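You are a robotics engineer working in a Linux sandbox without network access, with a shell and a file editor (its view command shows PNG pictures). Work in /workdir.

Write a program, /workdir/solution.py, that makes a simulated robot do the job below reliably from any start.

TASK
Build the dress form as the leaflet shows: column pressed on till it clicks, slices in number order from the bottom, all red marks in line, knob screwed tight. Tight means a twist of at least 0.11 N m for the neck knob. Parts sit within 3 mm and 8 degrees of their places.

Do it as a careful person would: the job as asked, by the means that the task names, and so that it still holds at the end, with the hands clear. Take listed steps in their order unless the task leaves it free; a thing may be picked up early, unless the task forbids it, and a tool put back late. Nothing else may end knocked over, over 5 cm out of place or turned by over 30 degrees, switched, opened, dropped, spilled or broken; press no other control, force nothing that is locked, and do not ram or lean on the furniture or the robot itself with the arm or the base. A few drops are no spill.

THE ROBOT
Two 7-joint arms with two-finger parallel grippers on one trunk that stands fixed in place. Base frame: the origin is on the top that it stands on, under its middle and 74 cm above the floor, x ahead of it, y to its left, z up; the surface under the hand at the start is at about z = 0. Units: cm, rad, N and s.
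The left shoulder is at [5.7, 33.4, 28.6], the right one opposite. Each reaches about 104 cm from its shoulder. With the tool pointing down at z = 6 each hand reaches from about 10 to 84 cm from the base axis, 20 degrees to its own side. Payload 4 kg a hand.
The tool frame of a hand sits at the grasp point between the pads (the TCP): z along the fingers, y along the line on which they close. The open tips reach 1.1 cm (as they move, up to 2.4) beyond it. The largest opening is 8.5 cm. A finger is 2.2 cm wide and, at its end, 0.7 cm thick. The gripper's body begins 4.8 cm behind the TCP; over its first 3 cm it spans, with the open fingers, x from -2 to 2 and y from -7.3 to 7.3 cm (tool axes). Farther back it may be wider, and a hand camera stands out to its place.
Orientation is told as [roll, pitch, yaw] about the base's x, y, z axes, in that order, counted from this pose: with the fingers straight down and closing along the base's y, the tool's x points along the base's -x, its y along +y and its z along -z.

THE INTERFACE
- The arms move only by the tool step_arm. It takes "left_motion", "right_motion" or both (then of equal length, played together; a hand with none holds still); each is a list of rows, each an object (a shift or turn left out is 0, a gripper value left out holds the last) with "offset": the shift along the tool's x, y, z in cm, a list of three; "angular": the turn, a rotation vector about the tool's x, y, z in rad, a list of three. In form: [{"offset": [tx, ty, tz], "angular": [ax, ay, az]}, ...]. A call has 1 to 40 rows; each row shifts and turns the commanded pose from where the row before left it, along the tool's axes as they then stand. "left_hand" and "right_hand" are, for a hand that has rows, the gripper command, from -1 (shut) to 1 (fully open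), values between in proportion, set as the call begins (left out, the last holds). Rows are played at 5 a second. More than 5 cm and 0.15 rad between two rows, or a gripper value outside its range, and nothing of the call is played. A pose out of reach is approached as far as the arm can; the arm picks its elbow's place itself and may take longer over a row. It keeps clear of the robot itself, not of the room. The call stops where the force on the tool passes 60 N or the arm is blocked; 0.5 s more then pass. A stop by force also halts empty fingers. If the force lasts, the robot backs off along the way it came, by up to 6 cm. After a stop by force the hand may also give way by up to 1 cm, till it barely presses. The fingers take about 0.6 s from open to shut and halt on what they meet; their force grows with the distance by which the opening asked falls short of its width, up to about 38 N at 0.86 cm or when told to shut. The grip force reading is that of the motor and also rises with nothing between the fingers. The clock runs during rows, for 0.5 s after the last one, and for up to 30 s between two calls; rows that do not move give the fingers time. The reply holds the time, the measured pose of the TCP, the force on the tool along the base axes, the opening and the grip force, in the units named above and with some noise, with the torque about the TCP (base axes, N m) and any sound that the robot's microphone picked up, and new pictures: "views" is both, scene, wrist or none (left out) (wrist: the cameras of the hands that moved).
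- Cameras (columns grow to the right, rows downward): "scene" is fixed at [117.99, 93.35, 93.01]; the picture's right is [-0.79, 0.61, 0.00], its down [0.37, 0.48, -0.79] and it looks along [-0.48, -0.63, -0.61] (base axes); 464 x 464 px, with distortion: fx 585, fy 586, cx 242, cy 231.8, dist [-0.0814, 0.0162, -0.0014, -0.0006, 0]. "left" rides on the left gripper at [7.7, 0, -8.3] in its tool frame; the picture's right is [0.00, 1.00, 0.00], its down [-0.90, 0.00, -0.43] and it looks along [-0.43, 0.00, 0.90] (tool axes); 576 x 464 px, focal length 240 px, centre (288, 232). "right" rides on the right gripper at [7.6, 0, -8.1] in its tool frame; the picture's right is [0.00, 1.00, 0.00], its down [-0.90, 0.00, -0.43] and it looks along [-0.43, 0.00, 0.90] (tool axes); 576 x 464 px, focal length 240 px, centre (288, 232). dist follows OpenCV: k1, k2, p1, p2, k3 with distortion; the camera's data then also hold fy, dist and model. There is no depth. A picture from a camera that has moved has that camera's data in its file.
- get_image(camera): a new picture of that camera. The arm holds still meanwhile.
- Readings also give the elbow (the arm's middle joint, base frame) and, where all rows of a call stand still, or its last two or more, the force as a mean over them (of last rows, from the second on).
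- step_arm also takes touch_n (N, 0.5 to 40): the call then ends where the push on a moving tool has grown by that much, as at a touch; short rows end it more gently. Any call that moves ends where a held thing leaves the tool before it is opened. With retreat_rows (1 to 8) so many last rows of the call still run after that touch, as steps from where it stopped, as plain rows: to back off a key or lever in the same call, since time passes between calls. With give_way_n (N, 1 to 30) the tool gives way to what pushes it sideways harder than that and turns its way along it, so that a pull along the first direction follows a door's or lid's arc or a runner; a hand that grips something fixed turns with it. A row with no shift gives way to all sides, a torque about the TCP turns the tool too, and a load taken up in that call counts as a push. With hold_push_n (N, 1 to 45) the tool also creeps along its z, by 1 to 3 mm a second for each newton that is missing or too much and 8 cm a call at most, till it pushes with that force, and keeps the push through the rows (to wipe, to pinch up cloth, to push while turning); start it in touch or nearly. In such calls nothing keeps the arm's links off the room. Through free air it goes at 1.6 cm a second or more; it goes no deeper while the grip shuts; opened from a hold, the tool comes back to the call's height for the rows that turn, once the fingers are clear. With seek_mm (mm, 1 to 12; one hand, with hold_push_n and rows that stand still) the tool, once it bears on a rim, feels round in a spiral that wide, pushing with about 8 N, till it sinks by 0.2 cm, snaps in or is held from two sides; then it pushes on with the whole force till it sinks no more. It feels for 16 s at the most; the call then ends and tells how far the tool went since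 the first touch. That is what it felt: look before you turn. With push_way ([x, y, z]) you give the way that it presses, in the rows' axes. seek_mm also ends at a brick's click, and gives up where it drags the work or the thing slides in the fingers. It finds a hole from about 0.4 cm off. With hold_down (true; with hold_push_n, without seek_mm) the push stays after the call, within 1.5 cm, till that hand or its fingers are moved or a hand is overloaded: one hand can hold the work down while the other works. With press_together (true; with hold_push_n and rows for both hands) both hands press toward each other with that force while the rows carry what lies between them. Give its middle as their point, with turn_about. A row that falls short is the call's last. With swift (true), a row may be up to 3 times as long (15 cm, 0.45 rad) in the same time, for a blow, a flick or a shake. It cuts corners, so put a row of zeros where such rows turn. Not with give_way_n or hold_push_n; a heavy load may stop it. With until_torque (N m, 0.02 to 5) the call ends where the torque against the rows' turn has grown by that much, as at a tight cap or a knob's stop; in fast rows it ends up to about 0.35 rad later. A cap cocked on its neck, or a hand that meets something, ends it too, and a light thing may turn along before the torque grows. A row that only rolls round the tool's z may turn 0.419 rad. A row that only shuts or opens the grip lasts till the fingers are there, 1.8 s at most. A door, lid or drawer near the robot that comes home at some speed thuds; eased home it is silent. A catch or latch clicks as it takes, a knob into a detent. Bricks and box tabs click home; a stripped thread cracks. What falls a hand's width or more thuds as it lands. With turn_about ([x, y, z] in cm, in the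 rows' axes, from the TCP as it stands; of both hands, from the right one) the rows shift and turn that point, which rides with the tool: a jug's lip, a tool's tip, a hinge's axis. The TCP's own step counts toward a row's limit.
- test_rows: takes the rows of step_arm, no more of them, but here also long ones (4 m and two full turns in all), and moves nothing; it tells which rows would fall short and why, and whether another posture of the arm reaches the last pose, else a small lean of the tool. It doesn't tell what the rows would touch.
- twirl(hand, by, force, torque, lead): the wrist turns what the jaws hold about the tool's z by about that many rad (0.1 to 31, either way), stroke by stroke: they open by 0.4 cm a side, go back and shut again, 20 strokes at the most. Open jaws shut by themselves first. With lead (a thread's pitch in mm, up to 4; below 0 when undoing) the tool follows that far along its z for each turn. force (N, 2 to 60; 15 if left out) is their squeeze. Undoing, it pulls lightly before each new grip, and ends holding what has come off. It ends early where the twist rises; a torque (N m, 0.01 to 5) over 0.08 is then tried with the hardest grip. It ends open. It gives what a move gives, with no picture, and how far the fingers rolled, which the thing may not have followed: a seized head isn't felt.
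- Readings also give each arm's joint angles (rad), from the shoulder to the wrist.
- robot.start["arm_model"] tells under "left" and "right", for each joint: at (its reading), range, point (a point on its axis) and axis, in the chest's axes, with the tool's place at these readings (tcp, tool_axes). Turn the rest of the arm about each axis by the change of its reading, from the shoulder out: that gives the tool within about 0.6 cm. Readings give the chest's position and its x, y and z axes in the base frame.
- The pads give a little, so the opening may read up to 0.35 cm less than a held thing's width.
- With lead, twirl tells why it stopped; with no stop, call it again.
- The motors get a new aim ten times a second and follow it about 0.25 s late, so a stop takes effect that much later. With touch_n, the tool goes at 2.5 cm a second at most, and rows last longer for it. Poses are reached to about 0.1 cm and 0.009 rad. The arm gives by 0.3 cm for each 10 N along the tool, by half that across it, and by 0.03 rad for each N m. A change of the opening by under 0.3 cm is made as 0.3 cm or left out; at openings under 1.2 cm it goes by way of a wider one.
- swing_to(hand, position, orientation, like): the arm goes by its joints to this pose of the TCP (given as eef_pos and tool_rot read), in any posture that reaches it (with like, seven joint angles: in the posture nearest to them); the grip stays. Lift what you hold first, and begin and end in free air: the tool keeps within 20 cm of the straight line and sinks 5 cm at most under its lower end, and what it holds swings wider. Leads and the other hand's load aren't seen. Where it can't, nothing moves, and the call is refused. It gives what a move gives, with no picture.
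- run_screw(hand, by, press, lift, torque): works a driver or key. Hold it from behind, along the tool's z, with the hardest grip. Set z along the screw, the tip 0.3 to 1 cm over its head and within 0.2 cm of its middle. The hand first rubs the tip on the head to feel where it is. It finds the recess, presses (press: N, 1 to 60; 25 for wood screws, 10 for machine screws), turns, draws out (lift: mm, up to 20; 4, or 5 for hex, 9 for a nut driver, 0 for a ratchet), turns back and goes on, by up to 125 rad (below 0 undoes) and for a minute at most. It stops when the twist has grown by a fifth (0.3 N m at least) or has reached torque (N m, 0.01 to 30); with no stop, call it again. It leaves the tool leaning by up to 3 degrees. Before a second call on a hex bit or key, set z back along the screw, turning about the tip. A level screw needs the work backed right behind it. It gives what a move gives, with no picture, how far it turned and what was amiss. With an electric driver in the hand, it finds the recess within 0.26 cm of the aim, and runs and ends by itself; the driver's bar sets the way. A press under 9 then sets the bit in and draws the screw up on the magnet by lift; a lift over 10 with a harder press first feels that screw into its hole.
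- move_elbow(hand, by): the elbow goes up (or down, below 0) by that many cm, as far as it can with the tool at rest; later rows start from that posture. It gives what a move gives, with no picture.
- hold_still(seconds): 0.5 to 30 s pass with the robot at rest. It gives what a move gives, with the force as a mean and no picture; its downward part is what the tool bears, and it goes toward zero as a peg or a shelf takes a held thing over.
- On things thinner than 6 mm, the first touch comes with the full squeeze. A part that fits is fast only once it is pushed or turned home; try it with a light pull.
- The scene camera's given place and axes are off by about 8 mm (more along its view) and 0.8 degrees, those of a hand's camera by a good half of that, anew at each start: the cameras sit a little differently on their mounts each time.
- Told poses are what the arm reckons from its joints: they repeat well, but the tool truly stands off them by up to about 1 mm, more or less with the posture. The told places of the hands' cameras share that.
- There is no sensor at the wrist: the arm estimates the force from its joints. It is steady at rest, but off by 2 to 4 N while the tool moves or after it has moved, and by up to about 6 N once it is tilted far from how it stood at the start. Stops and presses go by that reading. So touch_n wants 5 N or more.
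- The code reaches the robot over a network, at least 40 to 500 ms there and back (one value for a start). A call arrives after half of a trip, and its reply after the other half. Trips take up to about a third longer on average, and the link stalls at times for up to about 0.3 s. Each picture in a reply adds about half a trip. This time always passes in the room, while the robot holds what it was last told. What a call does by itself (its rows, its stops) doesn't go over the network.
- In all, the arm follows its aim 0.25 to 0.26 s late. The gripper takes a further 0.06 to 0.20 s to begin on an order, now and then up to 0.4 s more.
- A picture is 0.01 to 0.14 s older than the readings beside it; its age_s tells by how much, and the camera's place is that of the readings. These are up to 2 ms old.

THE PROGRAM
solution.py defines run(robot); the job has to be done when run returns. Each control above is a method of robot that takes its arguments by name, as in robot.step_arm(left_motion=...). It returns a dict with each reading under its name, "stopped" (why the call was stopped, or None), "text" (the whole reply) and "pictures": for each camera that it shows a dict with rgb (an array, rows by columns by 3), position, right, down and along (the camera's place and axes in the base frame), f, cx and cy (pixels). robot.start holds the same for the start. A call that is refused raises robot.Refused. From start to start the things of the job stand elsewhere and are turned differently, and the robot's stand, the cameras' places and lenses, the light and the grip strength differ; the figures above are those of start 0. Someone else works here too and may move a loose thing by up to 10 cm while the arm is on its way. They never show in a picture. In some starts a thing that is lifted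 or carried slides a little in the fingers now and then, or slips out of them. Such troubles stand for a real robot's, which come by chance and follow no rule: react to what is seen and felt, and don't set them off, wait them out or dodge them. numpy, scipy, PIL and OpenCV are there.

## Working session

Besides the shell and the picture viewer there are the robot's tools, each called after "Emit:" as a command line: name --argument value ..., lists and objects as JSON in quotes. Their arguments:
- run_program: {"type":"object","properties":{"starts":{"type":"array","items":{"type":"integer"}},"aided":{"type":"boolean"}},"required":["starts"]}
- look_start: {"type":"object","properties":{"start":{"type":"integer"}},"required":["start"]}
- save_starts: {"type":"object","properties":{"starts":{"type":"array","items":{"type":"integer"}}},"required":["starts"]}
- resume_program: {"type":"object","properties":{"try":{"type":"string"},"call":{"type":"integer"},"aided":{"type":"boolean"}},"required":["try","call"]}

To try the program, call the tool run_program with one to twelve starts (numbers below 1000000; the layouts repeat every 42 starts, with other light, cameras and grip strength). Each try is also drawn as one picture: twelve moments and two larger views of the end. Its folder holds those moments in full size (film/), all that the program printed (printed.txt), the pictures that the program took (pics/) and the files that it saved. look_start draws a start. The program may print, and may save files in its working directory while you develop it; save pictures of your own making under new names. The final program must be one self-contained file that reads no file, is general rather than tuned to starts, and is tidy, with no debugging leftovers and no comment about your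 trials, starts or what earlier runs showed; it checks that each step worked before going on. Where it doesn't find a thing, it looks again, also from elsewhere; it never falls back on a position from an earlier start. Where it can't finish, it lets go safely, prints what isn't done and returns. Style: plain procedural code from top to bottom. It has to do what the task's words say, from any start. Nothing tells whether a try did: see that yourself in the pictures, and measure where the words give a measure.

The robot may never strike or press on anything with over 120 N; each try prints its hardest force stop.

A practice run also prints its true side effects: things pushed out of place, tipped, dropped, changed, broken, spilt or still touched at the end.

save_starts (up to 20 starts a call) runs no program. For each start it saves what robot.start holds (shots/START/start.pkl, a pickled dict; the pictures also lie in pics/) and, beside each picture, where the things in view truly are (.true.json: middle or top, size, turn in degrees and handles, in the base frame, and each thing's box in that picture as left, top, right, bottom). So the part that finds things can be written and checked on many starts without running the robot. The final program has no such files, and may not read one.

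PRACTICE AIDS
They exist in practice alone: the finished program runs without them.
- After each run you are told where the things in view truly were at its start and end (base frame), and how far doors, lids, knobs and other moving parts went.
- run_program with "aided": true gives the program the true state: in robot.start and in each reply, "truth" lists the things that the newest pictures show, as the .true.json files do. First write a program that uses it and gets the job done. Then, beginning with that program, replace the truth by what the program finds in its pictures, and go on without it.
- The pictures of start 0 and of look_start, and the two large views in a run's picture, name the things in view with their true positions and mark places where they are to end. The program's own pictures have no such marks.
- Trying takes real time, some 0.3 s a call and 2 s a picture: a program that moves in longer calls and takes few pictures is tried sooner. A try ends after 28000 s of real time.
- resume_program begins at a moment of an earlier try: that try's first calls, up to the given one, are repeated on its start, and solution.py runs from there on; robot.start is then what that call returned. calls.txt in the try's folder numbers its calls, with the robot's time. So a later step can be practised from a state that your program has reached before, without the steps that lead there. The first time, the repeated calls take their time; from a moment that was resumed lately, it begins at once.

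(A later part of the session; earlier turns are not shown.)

```bash
cd /workdir/dev; ls; wc -l p*.py; cat p7_grip.py
```

```text
blob3.py
chk.py
dv.py
e1.py
e10.py
e2.py
e3.py
e4.py
e4lib.py
e5.py
e6.py
e7.py
e8.py
e9.py
ed1.py
ed10.py
ed11.py
ed12.py
ed2.py
ed3.py
ed4.py
ed5.py
ed6.py
ed7.py
ed8.py
ed9.py
final.py
final_v1.py
ld.py
lib0.py
mk.sh
mkres.py
mont.py
old1
old2
old3
old4
old5
old6
old7
ortho0.py
p1_geo.py
p1b_shapes.py
p2_arm.py
p3_see.py
p4_find.py
p5_parts.py
p6_survey.py
p7_grip.py
p8_build.py
p9_knob.py
pl.py
res.py
shapefit.py
st31.pkl
st37.pkl
sub.py
t1.py
t10.py
t11.py
t12.py
t13.py
t14.py
t15.py
t16.py
t17.py
t18.py
t19.py
t2.py
t20.py
t21.py
t22.py
t23.py
t24.py
t25.py
t26.py
t27.py
t28.py
t29.py
t3.py
t30.py
t31.py
t32.py
t33.py
t34.py
t35.py
t36.py
t37.py
t38.py
t39.py
t4.py
t40.py
t41.py
t42.py
t43.py
t44.py
t45.py
t46.py
t47.py
t48.py
t49.py
t5.py
t50.py
t51.py
t52.py
t53.py
t54.py
t55.py
t56.py
t57.py
t58.py
t6.py
t60.py
t61.py
t62.py
t63.py
t64.py
t65.py
t66.py
t67.py
t68.py
t69.py
t7.py
t70.py
t71.py
t72.py
t73.py
t74.py
t75.py
t76.py
t77.py
t78.py
t8.py
t9.py
tl.py
    92 p1_geo.py
   143 p1b_shapes.py
   524 p2_arm.py
   214 p3_see.py
   121 p4_find.py
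   282 p5_parts.py
   169 p6_survey.py
   181 p7_grip.py
   295 p8_build.py
   220 p9_knob.py
    30 pl.py
  2271 total


# ---------------------------------------------------------------- choosing a grip

ROUND_GRIPS = {  # height of the gripped place, width there, how far the fingertips may pass it
    "column": (4.2, 3.76, (0.9, 0.45)), "neck": (1.1, 2.4, (0.65, 0.3)),
    "collar": (0.2, 2.66, (0.55, 0.27)), "knob": (1.15, 2.48, (0.7, 0.3))}
ANY_WAY_ROUND = ("neck", "collar", "knob")
STEEPEST, STRAIGHT = 1.0, 0.33
HOVER_RISE, HOVER_BACK, APPROACH = 5.3, 8.0, 6.0


def grip_at(place, spin, lean, depth, width, slide=0.0):
    """The tool's pose in a part's frame when the fingers close on this place."""
    return (shift(*place) @ turn(z=spin) @ turn(y=lean) @ pose(axes=DOWNWARD)
            @ shift(slide, 0, depth - tip_reach(width)))


def grips_down_to(place, spin, width, cost):
    """Grips at many leans whose fingers' lowest corner is level with this place and beside it."""
    grips = []
    for lean in (0, -0.12, 0.12, -0.3, 0.3, -0.55, 0.55, -0.8, 0.8):
        for slide in (0, -0.6, 0.6) if lean == 0 else (math.copysign(min(0.8, 2.2 * abs(lean)), lean),):
            depth = -(1.1 - abs(slide)) * math.tan(abs(lean))
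            grip = grip_at(place, spin, lean, depth, width, slide)
            grips.append((grip, width, cost + 1.5 * abs(lean) + 0.4 * abs(slide)))
    return grips


def slice_grips(name, frame):
    """Ways to grip a slice, by its rim or by what stands on it: (tool pose in its frame, width, cost)."""
    half_width, front, back = SLICE_SIZES[SLICES.index(name) + 1]
    grips = []
    for spin in (0, math.pi):
        for height in (0.2, 0.35, 0.5):
            grips += grips_down_to((0, (back - front) / 2, height), spin, front + back, 3 * (height - 0.2))
            if half_width < 3.9:
                grips += grips_down_to((0, 0, height), spin + math.pi / 2, 2 * half_width, 1.0 + 3 * (height - 0.2))
        if name != SLICES[-1]:
            grips += grips_down_to((0, 0, SLICE_THICKNESS - 0.06), spin + math.pi / 2, 2 * PEG_OFFSET + 0.69, 2.0)
    if name == SLICES[-1]:
        for spin in np.arange(8) * math.pi / 4:
            grips += grips_down_to((0, 0, SLICE_THICKNESS + 0.4), spin, 0.6, 2.5)
    return grips + (overturned_grips(name, frame) if tilt(frame) > 1.2 else [])


def overturned_grips(name, frame):
    """Ways to grip an overturned slice by its rim, the better the nearer they come from its top side."""
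    half_width, front, back = SLICE_SIZES[SLICES.index(name) + 1]
    spans = [(0, (back - front) / 2, front + back)] + [(math.pi / 2, 0, 2 * half_width)] * (half_width < 3.9)
    leans, grips = np.outer((1.05, 1.2, 1.9, 2.05, 2.2, 2.3, 2.4, 3.0), (1, -1)).ravel(), []
    for (spin, y, width), more, lean, slide, height in product(spans, (0, math.pi), leans, (0, -0.7, 0.7), (0.6, 0.35)):
        grip = grip_at((0, y, height), spin + more, lean, 0.25, width, slide)
        grips.append((grip, width, 5 * abs(lean) + abs(slide) - height + 3 * abs((frame @ grip)[2, 1])))
    return grips


def round_grips(name, frame):
    """Ways to grip a turned part, across its axis or from end to end: (tool pose in its frame, width, cost)."""
    height, width, depths = ROUND_GRIPS[name]
    standing = math.sin(tilt(frame)) < 0.2
    ahead = frame[:3, :3].T @ (state["mat"][:3, 0] if standing else UP)
    first, grips = math.atan2(ahead[1], ahead[0]), []
    spins = np.arange(12) * math.pi / 6 if standing else np.add.outer((0, math.pi), (0, -0.3, 0.3)).ravel()
    for spin in first + spins:
        skew = abs((frame @ turn(z=spin))[2, 1])
        for lean in np.outer((0, 0.15, 0.3, 0.55, 0.75, 0.9, 1.25, 1.57, 1.9, 2.25, 2.45), (1, -1)).ravel()[1:]:
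            if math.cos(STEEPEST) < (frame @ turn(z=spin) @ turn(y=lean))[2, 2]:
                grips += [(grip_at((0, 0, height), spin, lean, depth, width, slide), width,
                           depths[0] - depth + 1.5 * abs(lean) + 3 * skew + 1.5 * abs(slide))
                          for depth in depths for slide in ((0,) if standing and name == "knob" else (0, -0.55, 0.55))]
    if name in ("neck", "knob") and not standing:
        length = SHAPES[name]["height"]
        grips += [(shift(z=length / 2) @ turn(z=first + spin) @ turn(y=math.pi / 2)
                   @ grip_at((0, 0, 0), side * math.pi / 2, 0, depth, length), length, 4 - depth)
                  for spin in (0, -0.4, 0.4, -0.8, 0.8) for side in (-1, 1) for depth in (0.6, 0.3)]
    return grips


def slant(grip):
    """The angle between the fingers and the part's axis."""
    return math.acos(np.clip(-grip[2, 2], -1, 1))


def resting_axes(name, grip):
    """How a part that is held by this grip can be put down: upright if the wrist allows.

    Else a turned part goes on its side, and a slice on its edge so that it tips upright, or on its face again.
    """
    back, beyond = -grip[:3, 2], slant(grip) - STEEPEST
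    if beyond < 0.1:
        return np.eye(4)
    if name in SLICES:
        tipping = 0.6 if name == SLICES[-1] else 1.15
        return turn(*unit(np.cross(back, UP)) * min(beyond, tipping)) if beyond < 1.5 else turn(y=math.pi)
    slope = 0.1 if name == "column" else 0.0
    return turn(*-lean_to(unit(back * (1, 1, 0)) * math.cos(slope) + UP * math.sin(slope)))


def overhang(axes, name, grip, width):
    """How far the fingers stand out under a part that they hold by this grip and with these axes."""
    spheres = hand_spheres(width)
    lowest = np.min(carry(axes @ grip, spheres[:, :3])[:, 2] - spheres[:, 3])
    return max(0.0, carry(axes, SHAPES[name]["skin"])[:, 2].min() - lowest)


def last_built():
    return [name for name in ORDER if state["parts"][name]["built"] or name == "foot"][-1]


def seat_of(name):
    """Where a part is to sit, going by the last one that is in place."""
    below = last_built()
    height = sum(SHAPES[one]["height"] for one in ORDER[ORDER.index(below):ORDER.index(name)])
    return state["parts"][below]["pose"] @ shift(z=height)


def seats(name):
    return np.array([seat_of(name) @ turn(z=k * math.pi / 4) for k in range(8 if name in ANY_WAY_ROUND else 1)])


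def hover(frames):
    """Tool poses above and behind these, from which the camera sees the held part and its seat."""
    result = frames.copy()
    result[..., :3, 3] += HOVER_RISE * UP - HOVER_BACK * unit(frames[..., :3, 0] * (1, 1, 0))
    return result


def seating_costs(hand, name, grips, width):
    """For each grip and each seat, the cost of bringing the part there."""
    goals = (seats(name)[None] @ grips[:, None]).reshape(-1, 4, 4)
    spheres = np.vstack([hand_spheres(width), hand_spheres(min(FULL_OPENING, width + 1.2))])
    cost = ease(hand, goals, spheres, [name], -0.05 if name == "collar" else 0.1)
    good = np.isfinite(cost)
    if good.any():
        cost[good] += ease(hand, hover(goals[good]), spheres, [name]) / 2
    return cost.reshape(len(grips), -1)


def setbacks(goals):
    """A cost for each tool pose that is like one that has failed."""
    return np.array([sum(3.0 for failed in state["failed"] if np.less(apart(failed, goal), (1, 0.25)).all())
                     for goal in goals])


def grip_plans(name):
    """Grips for a part where it lies, the best first: (cost, hand, part's pose, grip, width, opening, final)."""
    frames = [state["parts"][name]["pose"]]
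    if name == "neck":
        frames.append(frames[0] @ shift(z=SHAPES[name]["height"]) @ turn(y=math.pi))
    plans = []
    for frame in frames:
        options = [option for option in (slice_grips if name in SLICES else round_grips)(name, frame)
                   if slant(frame @ option[0]) < STEEPEST]
        for width in {option[1] for option in options}:
            grips, _, costs = map(np.array, zip(*[option for option in options if option[1] == width]))
            for hand in HANDS:
                plans += plans_at_width(hand, name, frame, grips, width, costs)
    return sorted(plans, key=lambda plan: plan[0])


def plans_at_width(hand, name, frame, grips, width, costs):
    goals, slants = frame @ grips, np.array([slant(grip) for grip in grips])
    openings = np.minimum(FULL_OPENING, width + np.array([0.65, 1.2] if name in SLICES else [0.65, 1.2, 2.0]))
    least = -0.12 if name == "collar" else 0.08
    taking = np.array([ease(hand, goals, np.vstack([hand_spheres(width), hand_spheres(opening)]), [name], least)
                       + 0.4 / (opening - width) for opening in openings])
    costs = costs + taking.min(axis=0) + effort(hand, goals) + setbacks(goals)
    good = np.isfinite(costs)
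    if good.any():
        costs[good] += ease(hand, goals[good] @ shift(z=-APPROACH), hand_spheres(FULL_OPENING)) / 2
    seating = np.full(len(grips), np.inf)
    straight = np.isfinite(costs) & (slants < STRAIGHT)
    if name == "knob":
        straight &= (slants < 0.1) & (state["braces"][other(hand)] is not None)
    if straight.any():
        seating[straight] = seating_costs(hand, name, grips[straight], width).min(axis=1)
    falls = np.array([overhang(resting_axes(name, grip), name, grip, width) for grip in grips])
    costs += np.where(np.isfinite(seating), seating, np.where(slants < STEEPEST, 8 + 8 * falls, 14 + 2 * falls))
    return [(costs[k], hand, frame, grips[k], width, openings[taking[:, k].argmin()], np.isfinite(seating[k]))
            for k in np.argsort(costs)[:4] if np.isfinite(costs[k])]
```

```bash
cd /workdir/dev; cat t75.py; cat pl.py; cat mk.sh; cat final.py; cat sub.py
```

```text
exec(open('/workdir/dev/pl.py').read())
start,L=load_pics('023',37)
for k in sorted(L):
    if 330<k<368:
        c=L[k]['picture']; p=np.array(c['position']); a=np.array(c['along'])
        print(k,L[k]['hand'],L[k]['tool'][:3,3].round(1),np.round(yaw_and_lean(L[k]['tool'])[0],2),'cam',p)
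load_state('st31.pkl',31); n='slice 7'; f=state['parts'][n]['pose']; h='left'
G=[g for g in slice_grips(n,f)]
goals=np.array([f@g[0] for g in G]); a,miss=posture(h,goals); room=joint_room(h,a)
for k in np.argsort(miss)[:24]:
    sp=np.vstack([hand_spheres(G[k][1]),hand_spheres(G[k][1]+0.65)])
    a2,m2=posture(h,(goals[k]@shift(z=-6))[None])
    print('w %.2f slant %.2f world %.2f miss %.1f room %.2f elbow %.2f gap %.2f | appr miss %.1f room %.2f'%(G[k][1],slant(G[k][0]),slant(goals[k]),miss[k],room[k],a[k,3],clearance(h,a[k:k+1],sp,[n],None,goals[k:k+1])[0],m2[0],joint_room(h,a2)[0]))
exec(open('/workdir/dev/tl.py').read())
def load_pics(run,s):
    start=pickle.load(open(f'../shots/{s}/start.pkl','rb')); set_up(Fake(start))
    off={h:inverse(tool(h))@make_view(start['pictures'][h],h)['told'] for h in HANDS}
    L={}
    for f in sorted(glob.glob(f'../runs/{run}_start{s}/pics/*.png')):
        k,h=os.path.basename(f)[:-4].split('_'); 
        if int(k)==0: continue
        p=json.load(open(f[:-4]+'.json')); p['rgb']=cv2.imread(f)[...,::-1].copy()
        if h=='scene': L[int(k)]={'picture':p,'hand':None}; continue
        axes=Rotation.from_matrix(np.c_[p["right"],p["down"],p["along"]]).as_matrix()
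        L[int(k)]={'picture':p,'hand':h,'tool':pose(p['position'],axes)@inverse(off[h]),'opening':8.53}
    return start,L
def offline_survey(start,L):
    ks=sorted(L); sc=[make_view(start['pictures']['scene'])]+[load_view(L[k]) for k in ks if not L[k]['hand']]
    mat,_=find_mat(sc,shift(50),40,np.arange(-1.57,1.57,0.05),1.0); note_mat(find_mat(sc,mat,3,np.arange(-0.05,0.051,0.01),0.3)[0],7)
    note_leaflet(leaflet_at(-18,0),LEAFLET_HALF[0]+11)
    views=[load_view(L[k]) for k in ks if L[k]['hand']][:12]
    note_mat(find_mat(views,state["mat"],4,np.arange(-0.05,0.051,0.01),0.3)[0],MAT_TOP); note_mat_tones(views)
    calibrate(views,[],(1.0,1.0,0.6,0.3,0.2,0.1)); find_leaflet(views); search("foot",views); calibrate(views,["foot"],(0.5,0.3,0.2,0.1,0.05))
    for kind in KINDS: search(kind,views)
    calibrate(views,["foot"]+SLICES,(0.2,0.1,0.05,0.05)); note_foot()
def build_to(name):
    for n in ORDER[1:ORDER.index(name)]: state['parts'][n].update(pose=seat_of(n),built=True,score=0.9)
def parked():
    state['reply']=dict(state['reply'])
    for h in HANDS:
        f=parking(h)[0]; state['reply'].update({h+'_eef_pos':f[:3,3],h+'_tool_rot':Rotation.from_matrix(f[:3,:3]@DOWNWARD).as_euler('xyz'),h+'_joint angles':parked_joints(h),h+'_grip_width':8.53})
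def save_state(f): pickle.dump({k:v for k,v in state.items() if k not in('robot','trail','views')},open(f,'wb'))
def load_state(f,s): set_up(Fake(pickle.load(open(f'../shots/{s}/start.pkl','rb')))); state.update(pickle.load(open(f,'rb')))
cd /workdir/dev; cat p1_geo.py p1b_shapes.py p2_arm.py p3_see.py p4_find.py p5_parts.py p6_survey.py p7_grip.py p8_build.py p9_knob.py $1 > ../solution.py; python3 chk.py ../solution.py
import re,glob,subprocess
parts='p1_geo p1b_shapes p2_arm p3_see p4_find p5_parts p6_survey p7_grip p8_build p9_knob'.split()
s=''.join(open('/workdir/dev/%s.py'%p).read() for p in parts)
s='\n'.join(l for l in s.split('\n') if not l.rstrip().endswith('#D'))
s=s.replace('    set_up(robot)\n\n\n    tries','    set_up(robot)\n    tries')
s=re.sub(r'\n{4,}','\n\n\n',s).rstrip()+'\n'
open('/workdir/solution.py','w').write(s)
compile(s,'solution.py','exec')
assert not re.search(r'trace\(|DEBUG|pickle|said\(|[^_]show\(|"trail"|"views"\]|open\(',s)
for k,l in enumerate(s.split('\n'),1):
    if len(l)>120: print(k,len(l),l)
def sub(f,a,b,n=1):
    s=open(f).read(); assert s.count(a)>=1,(f,a); open(f,'w').write(s.replace(a,b) if n==0 else s.replace(a,b,n))
def between(f,a,b,new):
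    s=open(f).read(); i=s.index(a); j=s.index(b,i) if b else len(s); open(f,'w').write(s[:i]+new+s[j:])
```

```bash
cd /workdir/dev; cat p1_geo.py p2_arm.py
```

```text
"""Builds the dress form: column, slices 1 to 14, neck, collar and knob.

The hands' cameras survey the mat, and each part is found by fitting its known shape, number and red mark to the
pictures. Part by part, a hand then takes it, looks at it over the stack, lowers it by feel and looks whether it sits.
A part that has moved or fallen is sought again, and one that lies badly is first set upright. For the knob, one hand
holds the top slice while the other turns till the twist has risen.
"""
import math
from itertools import product

import cv2
import numpy as np
from scipy import linalg, ndimage
from scipy.spatial.transform import Rotation

# Lengths are in cm and angles in rad. A pose is a 4 x 4 matrix, in the base frame unless told.
HANDS = ("left", "right")
UP = np.array([0.0, 0.0, 1.0])
DOWNWARD = np.diag([-1.0, 1.0, -1.0])
FULL_OPENING = 8.5

state = {}


# ---------------------------------------------------------------- poses

def pose(place=(0, 0, 0), axes=None):
    result = np.eye(4)
    result[:3, 3] = place
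    if axes is not None:
        result[:3, :3] = axes
    return result


def shift(x=0.0, y=0.0, z=0.0):
    return pose((x, y, z))


def turn(x=0.0, y=0.0, z=0.0):
    return pose(axes=Rotation.from_rotvec([x, y, z]).as_matrix())


def raised(frame, by):
    return shift(z=by) @ frame


def inverse(frame):
    return pose(-frame[:3, :3].T @ frame[:3, 3], frame[:3, :3].T)


def carry(frame, points):
    return np.asarray(points) @ frame[:3, :3].T + frame[:3, 3]


def unit(vectors):
    return vectors / (np.linalg.norm(vectors, axis=-1, keepdims=True) + 1e-12)


def wrap(angle):
    return (angle + math.pi) % (2 * math.pi) - math.pi


def heading(frame):
    return math.atan2(frame[1, 0], frame[0, 0])


def tilt(frame):
    return math.acos(np.clip(frame[2, 2], -1, 1))


def rotation_vector(axes):
    return Rotation.from_matrix(axes).as_rotvec()


def apart(first, second):
    """Distance and angle between two poses."""
    return (np.linalg.norm(first[:3, 3] - second[:3, 3]),
            np.linalg.norm(rotation_vector(first[:3, :3].T @ second[:3, :3])))


def level(place, yaw):
    return shift(*place) @ turn(z=yaw)


def tool_at(place, yaw):
    return level(place, yaw) @ pose(axes=DOWNWARD)


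def lean_to(direction):
    """The shortest rotation vector that turns the vertical into this direction."""
    across = np.cross(UP, direction)
    return unit(across) * math.atan2(np.linalg.norm(across), direction[2])


# ---------------------------------------------------------------- the arms and the room around them

def set_up(robot):
    state.clear()
    state.update(robot=robot, reply=robot.start, arm={}, fixtures={}, heard="", failed=[], leeway=4.5,
                 bracing=None, braces={hand: None for hand in HANDS},
                 parts={name: {"pose": None, "score": 0.0, "built": False} for name in ORDER},
                 mount={hand: np.eye(4) for hand in HANDS}, load={hand: None for hand in HANDS},
                 opening={hand: FULL_OPENING for hand in HANDS},
                 aim={hand: None for hand in HANDS})
    state["views"], state["trail"] = [], []  #D
    chest = np.array(robot.start["chest position"])
    for hand in HANDS:
        model = robot.start["arm_model"][hand]
        axes = unit(np.array(model["axis"]))
        state["arm"][hand] = {
            "at": np.array(model["at"]), "range": np.array(model["range"]), "axes": axes,
            "cross": np.cross(np.eye(3)[None], axes[:, None]), "points": np.array(model["point"]) + chest,
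            "tool": pose(np.array(model["tcp"]) + chest, np.array(model["tool_axes"]).T)}
        base = state["arm"][hand]["points"][0]
        state["fixtures"][hand + " base"] = block(shift(base[0], base[1], 0), 4.8, 4.8, 0, 20, 4.8)
    state["fixtures"].update(table=block(np.eye(4), 300, 300, -20, 0, 0),
                             mast=block(shift(z=10) @ turn(y=-0.35), *disc(3.5, -10, 80)))


def tool(hand):
    reply = state["reply"]
    axes = Rotation.from_euler("xyz", reply[hand + "_tool_rot"]).as_matrix() @ DOWNWARD
    return pose(reply[hand + "_eef_pos"], axes)


def joints(hand):
    return np.array(state["reply"][hand + "_joint angles"], float)


def width_of(hand):
    return state["reply"][hand + "_grip_width"]


def holds(hand):
    return state["load"][hand] is not None


def other(hand):
    return HANDS[hand == "left"]


def chain(hand, angles):
    """For each row of joint angles: the tool's pose and each joint's place and axis."""
    arm, count = state["arm"][hand], len(angles)
    axes, place = np.tile(np.eye(3), (count, 1, 1)), np.zeros((count, 3))
    points, spins = np.empty((count, 7, 3)), np.empty((count, 7, 3))
    for k in range(7):
        points[:, k], spins[:, k] = axes @ arm["points"][k] + place, axes @ arm["axes"][k]
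        by, cross = (angles[:, k] - arm["at"][k])[:, None, None], arm["cross"][k]
        axes = axes @ (np.eye(3) + np.sin(by) * cross + (1 - np.cos(by)) * (cross @ cross))
        place = points[:, k] - axes @ arm["points"][k]
    frames = np.tile(np.eye(4), (count, 1, 1))
    frames[:, :3, :3], frames[:, :3, 3] = axes, place
    return frames @ arm["tool"], points, spins


def follow(hand, angles, goals, steps):
    """Joint angles that bring the tool to the goals by the least change, and the misses in cm."""
    for step in range(steps + 1):
        frames, points, spins = chain(hand, angles)
        error = np.hstack([(goals[:, :3, 3] - frames[:, :3, 3]) / 40,
                           rotation_vector(goals[:, :3, :3] @ frames[:, :3, :3].transpose(0, 2, 1))])
        size = np.linalg.norm(error, axis=1, keepdims=True)
        if step == steps:
            return angles, 40 * size[:, 0]
        slope = np.concatenate([np.cross(spins, frames[:, None, :3, 3] - points) / 40, spins], axis=2)
        normal = slope.transpose(0, 2, 1) @ slope + 4e-4 * np.eye(6)
        pull = error * np.minimum(1, 0.5 / (size + 1e-9))
        angles = angles + (slope @ np.linalg.solve(normal, pull[..., None]))[..., 0]
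        angles[:, 3] = np.clip(angles[:, 3], 0.15, 2.8)


def posture(hand, goals, swivel=None):
    """Joint angles for tool poses, with the elbow up or swivelled aside, and the misses in cm."""
    angles = np.zeros((len(goals), 7))
    (stretched,), (points,), (spins,) = chain(hand, angles[:1])
    upper, fore, grasp = np.diff(np.r_[points[[1, 3, 5], 2], stretched[2, 3]])
    wrist = goals[:, :3, 3] - grasp * goals[:, :3, 2] - points[1]
    span = np.linalg.norm(wrist, axis=1)
    angles[:, 0] = np.arctan2(wrist[:, 1], wrist[:, 0]) * spins[0, 2]
    angles[:, 3] = np.arccos(np.clip((span ** 2 - upper ** 2 - fore ** 2) / (2 * upper * fore), -0.9, 0.98))
    lift = np.arctan2(fore * np.sin(angles[:, 3]), upper + fore * np.cos(angles[:, 3]))
    angles[:, 1] = np.arccos(wrist[:, 2] / span) - lift
    frames, _, spins = chain(hand, angles)
    axes = np.stack([np.cross(spins[:, 5], spins[:, 4]), spins[:, 5], spins[:, 4]], axis=2)
    left = axes.transpose(0, 2, 1) @ goals[:, :3, :3] @ frames[:, :3, :3].transpose(0, 2, 1) @ axes
    angles[:, 4], angles[:, 6] = np.arctan2(left[:, 1, 2], left[:, 0, 2]), np.arctan2(left[:, 2, 1], -left[:, 2, 0])
    angles[:, 5] = np.arccos(np.clip(left[:, 2, 2], -1, 1))
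    angles, miss = follow(hand, angles, goals, 3)
    for _ in range(0 if swivel is None else 6):
        angles[:, 2] += swivel / 6
        angles, miss = follow(hand, angles, goals, 2)
    return wrap(angles), miss


def joint_room(hand, angles):
    """How far postures are from the joints' ends, a stretched elbow and a straight wrist."""
    low, high = state["arm"][hand]["range"].T.copy()
    low[3], low[5] = 0.25, 0.2
    return np.minimum(angles - low, high - angles).min(axis=1)


def block(frame, half_x, half_y, bottom, top, rounding):
    """An obstacle: an upright prism with rounded corners."""
    return (inverse(frame @ shift(z=(bottom + top) / 2)),
            np.array([half_x - rounding, half_y - rounding, (top - bottom) / 2]), rounding)


def block_distance(obstacle, points):
    back, half, rounding = obstacle
    beyond = np.abs(carry(back, points)) - half
    side = (np.hypot(np.maximum(beyond[..., 0], 0), np.maximum(beyond[..., 1], 0))
            + np.minimum(np.maximum(beyond[..., 0], beyond[..., 1]), 0) - rounding)
    return (np.hypot(np.maximum(side, 0), np.maximum(beyond[..., 2], 0))
            + np.minimum(np.maximum(side, beyond[..., 2]), 0))


def tip_reach(opening):
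    """How far the fingertips stand beyond the TCP at this opening."""
    return min(2.42, 5.72 * math.sqrt(1 - ((opening / 2 - 0.5) / 5.72) ** 2) - 3.22)


def hand_spheres(opening):
    """Spheres (x, y, z, radius in the tool frame) round the fingers, the gripper and its camera."""
    tip, half = tip_reach(opening), opening / 2
    spheres = [(0, 0, -8, 3.0), (7.9, 0, -9.9, 2.6), (5, 0, -11.5, 1.5), (-4.3, 0, -10.3, 2.8)]
    spheres += [(0, 0, z, 4.7) for z in (-13, -17, -21, -25, -29)]
    spheres += [(5.5, y, -15.4, 2.9) for y in (-3, 0, 3)]
    for side in (-1, 1):
        spheres += [(0, side * 2.2, -8.3, 2.6), (0, side * 5.6, -8.2, 2.2)]
        spheres += [(0, side * (half + out), tip - 5.4, 1.9) for out in (0.2, 1.8)]
        for x in (-1.05, 0, 1.05):
            spheres += [(x, side * (half + out), tip - 0.03, 0.03) for out in (0, 0.7)]
            spheres += [(x * 0.7, side * (half + 0.7), tip - back, 0.7) for back in (1.2, 2.2, 3.2)]
    return np.array(spheres)


def arm_spheres(hand, angles, spheres, tools=None):
    """Middles and radii of spheres round the whole arm: first the links, then those on the tool."""
    frames, points, _ = chain(hand, angles)
    frames = frames if tools is None else tools
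    share = np.linspace(0, 1, 6)[None, :, None]
    links = [points[:, a, None] * (1 - share) + points[:, b, None] * share for a, b in ((1, 3), (3, 5))]
    on_tool = spheres[:, :3] @ frames[:, :3, :3].transpose(0, 2, 1) + frames[:, None, :3, 3]
    return np.concatenate(links + [on_tool], axis=1), np.r_[np.full(12, 5.5), spheres[:, 3]]


def obstacles(skip=()):
    found = [value for name, value in state["fixtures"].items() if name not in skip]
    for name, part in state["parts"].items():
        if name not in skip and part["pose"] is not None:
            found += [block(part["pose"], *size) for size in SHAPES[name]["blocks"]]
    return found


def berth():
    """The room round the stack that the bulky parts of an arm keep out of."""
    top = state["parts"][last_built()]["pose"][2, 3] + SHAPES[last_built()]["height"]
    return block(state["axis"], 6.0, 4.5, 3.8, top - state["axis"][2, 3] + 1, 4.0)


def clearance(hand, angles, spheres, skip=(), other_angles=None, tools=None):
    """The least distance in cm between the arm and anything else, for each posture."""
    middles, radii = arm_spheres(hand, angles, spheres, tools)
    least = np.full(len(angles), 9.0)
    for obstacle in obstacles(skip):
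        near = block_distance(obstacle, middles[:, 12:].mean(axis=1)) < 32
        if near.any():
            gaps = block_distance(obstacle, middles[near, 6:]) - radii[6:]
            least[near] = np.minimum(least[near], gaps.min(axis=1))
    least = np.minimum(least, (block_distance(state["fixtures"]["leaflet"], middles[:, 2:12]) - 5.5).min(axis=1))
    if state["parts"]["column"]["built"] and last_built() not in skip:
        least = np.minimum(least, (block_distance(berth(), middles[:, radii > 1.8]) - radii[radii > 1.8]).min(axis=1))
    shoulder = np.linalg.norm(middles[:, 12:] - middles[:, :1], axis=2) - radii[12:] - 7
    if other_angles is None:
        other_angles = joints(other(hand))
    theirs, their_radii = arm_spheres(other(hand), other_angles[None], hand_spheres(3.5))
    big, their_big = (radii > 1.8) | bool(state["bracing"]), their_radii > 1.8
    between = (np.linalg.norm(middles[:, big, None] - theirs[0, their_big], axis=3)
               - radii[big, None] - their_radii[their_big] - 1.0)
    return np.minimum(least, np.minimum(shoulder.min(axis=1), between.min(axis=(1, 2))))


# ---------------------------------------------------------------- moving

JOINT_STEP = 0.17


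def blend(start, end, share):
    """The pose that lies this share of the straight way from start to end."""
    by = rotation_vector(start[:3, :3].T @ end[:3, :3]) * share
    return pose(start[:3, 3] + (end[:3, 3] - start[:3, 3]) * share, start[:3, :3] @ turn(*by)[:3, :3])


def row_between(before, after):
    step = inverse(before) @ after
    return {"offset": step[:3, 3].round(6).tolist(), "angular": rotation_vector(step[:3, :3]).round(7).tolist()}


def rows_through(hand, frames, stride, twist):
    """Rows that take the tool straight through these poses.

    They are short enough for each joint to keep up, and halt at each sharp corner after a long leg.
    """
    start, angles, rows, last_leg = aim(hand), joints(hand)[None], [], np.zeros(3)
    for frame in frames:
        leg, (distance, angle) = (frame - start)[:3, 3], apart(start, frame)
        if np.linalg.norm(last_leg) > 6 and unit(leg) @ unit(last_leg) < 0.8:
            rows += still(1)
        shares = np.linspace(0, 1, 1 + max(1, math.ceil(max(distance / stride, angle / twist))))
        for first, last in zip(shares, shares[1:]):
            before, (angles, _) = angles, follow(hand, angles, blend(start, frame, last)[None], 2)
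            count = np.clip(math.ceil(np.abs(angles - before).max() / JOINT_STEP), 1, 5)
            stages = [blend(start, frame, share) for share in np.linspace(first, last, count + 1)]
            rows += list(map(row_between, stages, stages[1:]))
        start, last_leg = frame, leg
    return rows


def still(count):
    return [{"offset": [0.0, 0.0, 0.0]} for _ in range(count)]


def aim(hand):
    """The pose that the hand was last told, or its measured pose where that isn't known."""
    told, now = state["aim"][hand], tool(hand)
    if told is None:
        return now
    distance, angle = apart(told, now)
    return told if distance < 0.25 and angle < 0.02 else now


def command(side, control, **arguments):
    """Calls a control for one hand and notes the readings, the sounds and a part that has left the fingers.

    Tells whether the call ran to its end.
    """
    state["aim"][side] = None
    try:
        reply = state["reply"] = getattr(state["robot"], control)(**arguments)
    except state["robot"].Refused as refusal:  #D
        trace("REFUSED", control, refusal)  #D
        return False  #D
    except state["robot"].Refused:
        return False
    state["trail"].append((side, control, arguments, {k: v for k, v in reply.items() if k != "pictures"}, {n: dict(p) for n, p in state["parts"].items()}, dict(state["load"]), dict(state["mount"]), state.get("mat"), state.get("axis"), state.get("tone"), (len(state["views"]), dict(state["fixtures"]))))  #D
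    state["heard"] += reply["text"].partition("heard:")[2]
    if "heard:" in reply["text"]: trace("   heard", reply["text"].partition("heard:")[2].splitlines()[0])  #D
    if "left the tool" in reply["text"]:
        trace("   left the tool", said(), width_of(side))  #D
        state["reply"] = state["robot"].hold_still(seconds=1)
    lost = [hand for hand in HANDS if holds(hand) and width_of(hand) < 0.3]
    for hand in lost:
        name, in_hand = state["load"][hand]
        frame, seat = tool(hand) @ in_hand, seat_of(name)
        trace("   LOST", name, show(frame), said())  #D
        height = seat[2, 3] + 0.4 if np.linalg.norm((frame - seat)[:2, 3]) < 2.5 else MAT_TOP
        state["parts"][name].update(pose=raised(frame, height - frame[2, 3]), score=0.0)
        state["load"][hand] = None
    return not (lost or reply["stopped"])


def move(hand, frames, opening=None, stride=4.9, twist=0.148, rest=0, **options):
    """Moves the tool straight through these poses. Tells whether it went all the way."""
    rows, start = rows_through(hand, frames, stride, twist) + still(rest), aim(hand)
    if opening is not None:
        state["opening"][hand] = opening
        options[hand + "_hand"] = float(np.clip(2 * opening / FULL_OPENING - 1, -1, 1))
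    goal = frames[-1] if frames else start
    for first in range(0, len(rows), 40):
        if not command(hand, "step_arm", **{hand + "_motion": rows[first:first + 40]}, **options):
            if "touch_n" not in options and "until_torque" not in options: trace("   stopped", said()[:300])  #D
            return False
    if "hold_push_n" not in options:
        at_rest_in_air = rest and apart(start, goal)[0] > 2
        state["aim"][hand] = blend(goal, tool(hand), 0.5) if at_rest_in_air else goal
    return True


def yaw_and_lean(frame):
    lean = lean_to(-frame[:3, 2])
    return heading(turn(*-lean) @ frame @ pose(axes=DOWNWARD)), lean


def shortest_first(hand, ways, surcharges=0):
    """Ways in the order of their length; with a part in hand, a stretch beside the mat counts fourfold."""
    places = np.array(ways)[..., :3, 3]
    steps = np.linalg.norm(np.diff(places, axis=1), axis=2)
    if holds(hand):
        beyond = (np.abs(carry(inverse(state["mat"]), places[:, 1:])[..., :2]) - MAT_HALF).max(axis=2)
        steps *= np.interp(beyond, (-8, 0), (1, 4))
    return np.array(ways)[np.argsort(steps.sum(axis=1) + surcharges, kind="stable")]


def arcs(hand, goal):
    """Ways up, over and down to the goal at several heights, with either way of turning."""
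    (yaw, lean), (end_yaw, end_lean) = yaw_and_lean(tool(hand)), yaw_and_lean(goal)
    here, there = tool(hand)[:3, 3], goal[:3, 3]
    short, aside, low = wrap(end_yaw - yaw), unit(np.cross(UP, there - here)), max(here[2], there[2])
    share, bulge = np.r_[np.zeros(5), np.linspace(0, 1, 25), np.ones(5)], np.sin(np.linspace(0, math.pi, 25))
    leans = Rotation.from_rotvec(lean + np.outer(share, end_lean - lean)).as_matrix()
    profiles = [(here[2], there[2], hump) for hump in (0, 7, 12)]
    profiles += [(max(low, z), max(low, z), 0) for z in (low, low + 5, low + 11, 33, 38)]
    ways, turning = [], []
    for by in (short, short - math.copysign(2 * math.pi, short)):
        axes = leans @ Rotation.from_rotvec(np.outer(yaw + by * share, UP)).as_matrix() @ DOWNWARD
        for (first_height, last_height, hump), bow in product(profiles, (0, -6, 6, -12, 12, -24, 24)):
            first, last = np.r_[here[:2], first_height], np.r_[there[:2], last_height]
            over = np.linspace(first, last, 25) + np.outer(bulge, bow * aside + hump * UP)
            frames = np.tile(np.eye(4), (len(share), 1, 1))
            frames[:, :3, :3] = axes
            frames[:, :3, 3] = np.vstack([np.linspace(here, first, 6)[:-1], over, np.linspace(last, there, 6)[1:]])
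            ways.append(frames)
            turning.append(20 * abs(by))
    return shortest_first(hand, ways, turning)


def sweeps(hand, goal):
    """Ways to the goal on which the joints turn evenly: the arm draws in or up, swings round and reaches out."""
    shoulder, ways = state["arm"][hand]["points"][0], []
    tucks = posture(hand, np.array([tool_at((shoulder[0] + reach, shoulder[1], height), 0) for reach, height
                                    in ((60, 33), (48, 38), (48, 22), (36, 30), (72, 18))]))[0]
    for rise in (2, 6, 12):
        ends = np.array([tool(hand), raised(tool(hand), rise), raised(goal, rise), goal])
        first, last = follow(hand, joints(hand)[None], ends[1:2], 4)[0][0], posture(hand, ends[2:3])[0][0]
        for tuck, depth, lead in [(tucks[0], 0, 0.3)] + list(product(tucks, (0.5, 1), (0, 0.3))):
            corners = np.array([first + (last - first) * share for share in (0, lead, 1 - lead, 1)])
            corners[1:3, 1:6] += depth * (tuck[1:6] - corners[1:3, 1:6])
            track = np.vstack([np.linspace(a, b, 15)[1:] for a, b in zip(corners, corners[1:])])
            ways.append(np.r_[np.linspace(*ends[:2], 4), chain(hand, track[:-1])[0], np.linspace(*ends[2:], 4)])
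    return shortest_first(hand, ways)


def play(hand, angles, ways):
    """The joint angles along each way as the arm would follow it, and whether it can."""
    now, good, track = np.tile(angles, (len(ways), 1)), np.ones(len(ways), bool), []
    for k in range(ways.shape[1]):
        before = now
        now, miss = follow(hand, now, ways[:, k], 2)
        good &= (miss < 0.7) & (np.abs(now - before).max(axis=1) < 0.6)
        good &= joint_room(hand, now) > min(0.03, joint_room(hand, angles[None])[0] - 0.02)
        track.append(now)
    return np.stack(track, axis=1), good


def carried_spheres(hand, opening=None):
    """Spheres round the hand and what it holds."""
    if not holds(hand):
        return hand_spheres(state["opening"][hand] if opening is None else opening)
    name, in_hand = state["load"][hand]
    skin = carry(in_hand, SHAPES[name]["skin"])
    return np.vstack([hand_spheres(width_of(hand)), np.c_[skin, np.zeros(len(skin))]])


def is_clear(hand, frames, spheres, skip=()):
    """Whether the arm can pass through these poses from its present posture without meeting anything."""
    (track,), (good,) = play(hand, joints(hand), np.array([frames]))
    gap = clearance(hand, track, spheres, skip, tools=np.array(frames)).min()  #D
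    if not (good and gap > -0.3): trace("   NOT CLEAR", hand, good, gap, joints(hand))  #D
    return good and clearance(hand, track, spheres, skip, tools=np.array(frames)).min() > -0.3


def route(hand, goal, opening=None):
    """A clear way to the goal, or None."""
    spheres, narrow = carried_spheres(hand, opening), None
    for family in (arcs, sweeps):
        ways = family(hand, goal)
        tracks, good = play(hand, joints(hand), ways)
        good &= joint_room(hand, tracks[:, -1]) > 0.04
        for way, track in zip(ways[good], tracks[good]):
            gaps = clearance(hand, track, spheres, tools=way)
            from_start = np.linalg.norm(track - track[0], axis=1)
            to_end = np.linalg.norm(track - track[-1], axis=1)
            needed = np.minimum(1.5, np.minimum(gaps[0] + 3 * from_start, gaps[-1] + 3 * to_end) - 0.3)
            if gaps[-1] > 0 and (gaps >= needed).all():
                if family is sweeps: trace("   sweep", hand, joints(hand), track[-1], gaps.min())  #D
                return way
            if narrow is None and gaps[-1] > 0 and (gaps >= np.minimum(needed, min(0.7, gaps[0] - 0.1))).all():
                narrow = way
    return narrow


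def thinned(way):
    """The fewest poses of a way that still describe it within a few millimetres."""
    kept, first = [], 0
    for last in range(2, len(way)):
        sizes = [apart(way[first], way[k]) for k in range(first + 1, last + 1)]
        spans = [distance + 20 * angle for distance, angle in sizes]
        misses = [apart(blend(way[first], way[last], span / (spans[-1] + 1e-9)), way[first + 1 + k])
                  for k, span in enumerate(spans)]
        if sizes[-1][1] > 1.5 or any(distance > 0.3 or angle > 0.02 for distance, angle in misses):
            first = last - 1
            kept.append(way[first])
    return kept + [way[-1]]


def swing(hand, goal, swivel=None):
    """Takes the arm by its joints to the goal, where that way is well clear. Tells whether it did."""
    angles, miss = posture(hand, goal[None], swivel)
    gaps = clearance(hand, np.linspace(joints(hand), angles[0], 40), carried_spheres(hand))
    if miss[0] > 0.15 or joint_room(hand, angles)[0] < 0.05 or gaps.min() < np.clip(min(gaps[0], gaps[-1]) - 0.3, 1, 3):
        return False
    orientation = Rotation.from_matrix(goal[:3, :3] @ DOWNWARD).as_euler("xyz")
    return command(hand, "swing_to", hand=hand, position=goal[:3, 3].tolist(), orientation=orientation.tolist(),
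                   like=angles[0].tolist())


def draw_in(hand):
    """Bends a stretched arm by bringing its tool a little toward the shoulder, where that way is clear."""
    inward = unit((state["arm"][hand]["points"][0] - tool(hand)[:3, 3]) * (1, 1, 0))
    frames = np.array([shift(*by * inward) @ tool(hand) for by in (0, 0.3, 0.8, 1.6, 3)])
    gaps = clearance(hand, np.tile(joints(hand), (len(frames), 1)), carried_spheres(hand), tools=frames)
    trace("draw in", hand, joints(hand), gaps)  #D
    if gaps.min() > min(0.1, gaps[0] - 0.1):
        move(hand, list(frames[1:]), rest=2)


def glide(hand, goal, opening=None, rest=0):
    """Brings the tool to the goal along a clear way. Tells whether it got there."""
    if joints(hand)[3] < 0.25:
        draw_in(hand)
    way = route(hand, goal, opening)
    if way is None or not move(hand, thinned(way), opening, rest=rest):
        return False
    distance, angle = apart(tool(hand), goal)
    if not (distance < 1.0 and angle < 0.05): trace("glide missed", hand, distance, angle, joints(hand), said()[:300])  #D
    if abs(joints(hand)[2]) > 0.6:
        before = joints(hand)  #D
        command(hand, "move_elbow", hand=hand, by=25)
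        trace("   elbow", hand, before[2], joints(hand)[2], apart(tool(hand), goal))  #D
    return distance < 1.0 and angle < 0.05


def stopovers(hand, goal):
    """A few poses in open air by which the hand may get to the goal, the handiest first."""
    places, yaw = np.array(list(product((30, 45, 60), (-30, -10, 10, 30), (14, 32)))), yaw_and_lean(tool(hand))[0]
    frames = np.array([tool_at(place, yaw + by) for by in (0, -1.5, 1.5) for place in places])
    there, on = (np.linalg.norm(frames[:, :3, 3] - end[:3, 3], axis=1) for end in (tool(hand), goal))
    costs = (ease(hand, frames, carried_spheres(hand), least=2) + 5 * effort(hand, frames)
             + 0.05 * there + 0.03 * on + 9 * (there < 8))
    return [frames[k] for k in np.argsort(costs)[:6] if np.isfinite(costs[k])]


def travel(hand, goal, opening=None, rest=0):
    """Like glide, but where that fails it tries again from a stopover, then by a swing to above the goal."""
    loaded = holds(hand)
    arrived = glide(hand, goal, opening, rest)
    if not arrived: trace("no glide", hand, joints(hand), goal[:3, 3].round(1), yaw_and_lean(goal), ease(hand, goal[None], carried_spheres(hand, opening), least=-0.1))  #D
    possible = np.isfinite(ease(hand, goal[None], carried_spheres(hand, opening), least=-0.1)[0])
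    for height in (22, 34) if possible else ():
        if not arrived and holds(hand) == loaded and any(glide(hand, spot) for spot in stopovers(hand, goal)):
            trace("   stopover", tool(hand)[:3, 3])  #D
            arrived = (glide(hand, goal, opening, rest)
                       or swing(hand, raised(goal, max(0, height - goal[2, 3]))) and glide(hand, goal, opening, rest))
    return arrived and holds(hand) == loaded


def parking(hand):
    side = 1 if hand == "left" else -1
    return [tool_at((47, side * 54, 34), side * yaw) for yaw in (2.4, 1.6, 3.2, 0.8, 4.0, 0.0, 4.8)]


def parked_joints(hand):
    return posture(hand, np.array(parking(hand)[:1]))[0][0]


def is_parked(hand):
    return apart(tool(hand), parking(hand)[0])[0] < 3


def park(hand):
    """Takes a hand out of the other one's way."""
    if not is_parked(hand):
        spots = sorted(parking(hand), key=lambda spot: apart(spot, tool(hand))[1])
        if not any(glide(hand, spot) for spot in spots[:3]):
            travel(hand, parking(hand)[0])
        if abs(joints(hand)[2]) > 0.4:
            swing(hand, tool(hand))


def take_turn(hand):
    """Clears the stage for this hand."""
    if not state["bracing"]:
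        park(other(hand))


def effort(hand, goals):
    """A small cost for the turn to each goal and for a change of hands."""
    angles = np.linalg.norm(rotation_vector(tool(hand)[:3, :3].T @ goals[:, :3, :3]), axis=1)
    return 0.08 * angles + 0.6 * is_parked(hand)


def ease(hand, goals, spheres, skip=(), least=0.0):
    """A cost for each tool pose: low where the arm reaches it freely, infinite where it doesn't."""
    angles, miss = posture(hand, goals)
    room = joint_room(hand, angles)
    cost = np.full(len(goals), np.inf)
    good = (miss < 0.15) & (room > 0.06)
    if good.any():
        theirs = joints(other(hand)) if state["bracing"] else parked_joints(other(hand))
        gaps = clearance(hand, angles[good], spheres, skip, theirs, goals[good])
        strain = 4 * np.maximum(0, 0.35 - room[good]) + 2 * np.maximum(0, 0.3 - gaps)
        cost[good] = np.where(gaps > least, strain, np.inf)
    return cost


def trace(*a):  #D
    print("%6.1f" % state["reply"]["t"], *[np.round(x, 2) if isinstance(x, (float, np.ndarray)) else x for x in a], flush=True)  #D


def show(frame):  #D
    return "[%.2f %.2f %.2f yaw %.1f tilt %.1f]" % (*frame[:3, 3], math.degrees(heading(frame)), math.degrees(tilt(frame)))  #D


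def said():  #D
    return " / ".join(line for line in state["reply"]["text"].splitlines() if not line.startswith(("left_", "right_", "chest", "t:", "left joints", "right joints")))  #D
```

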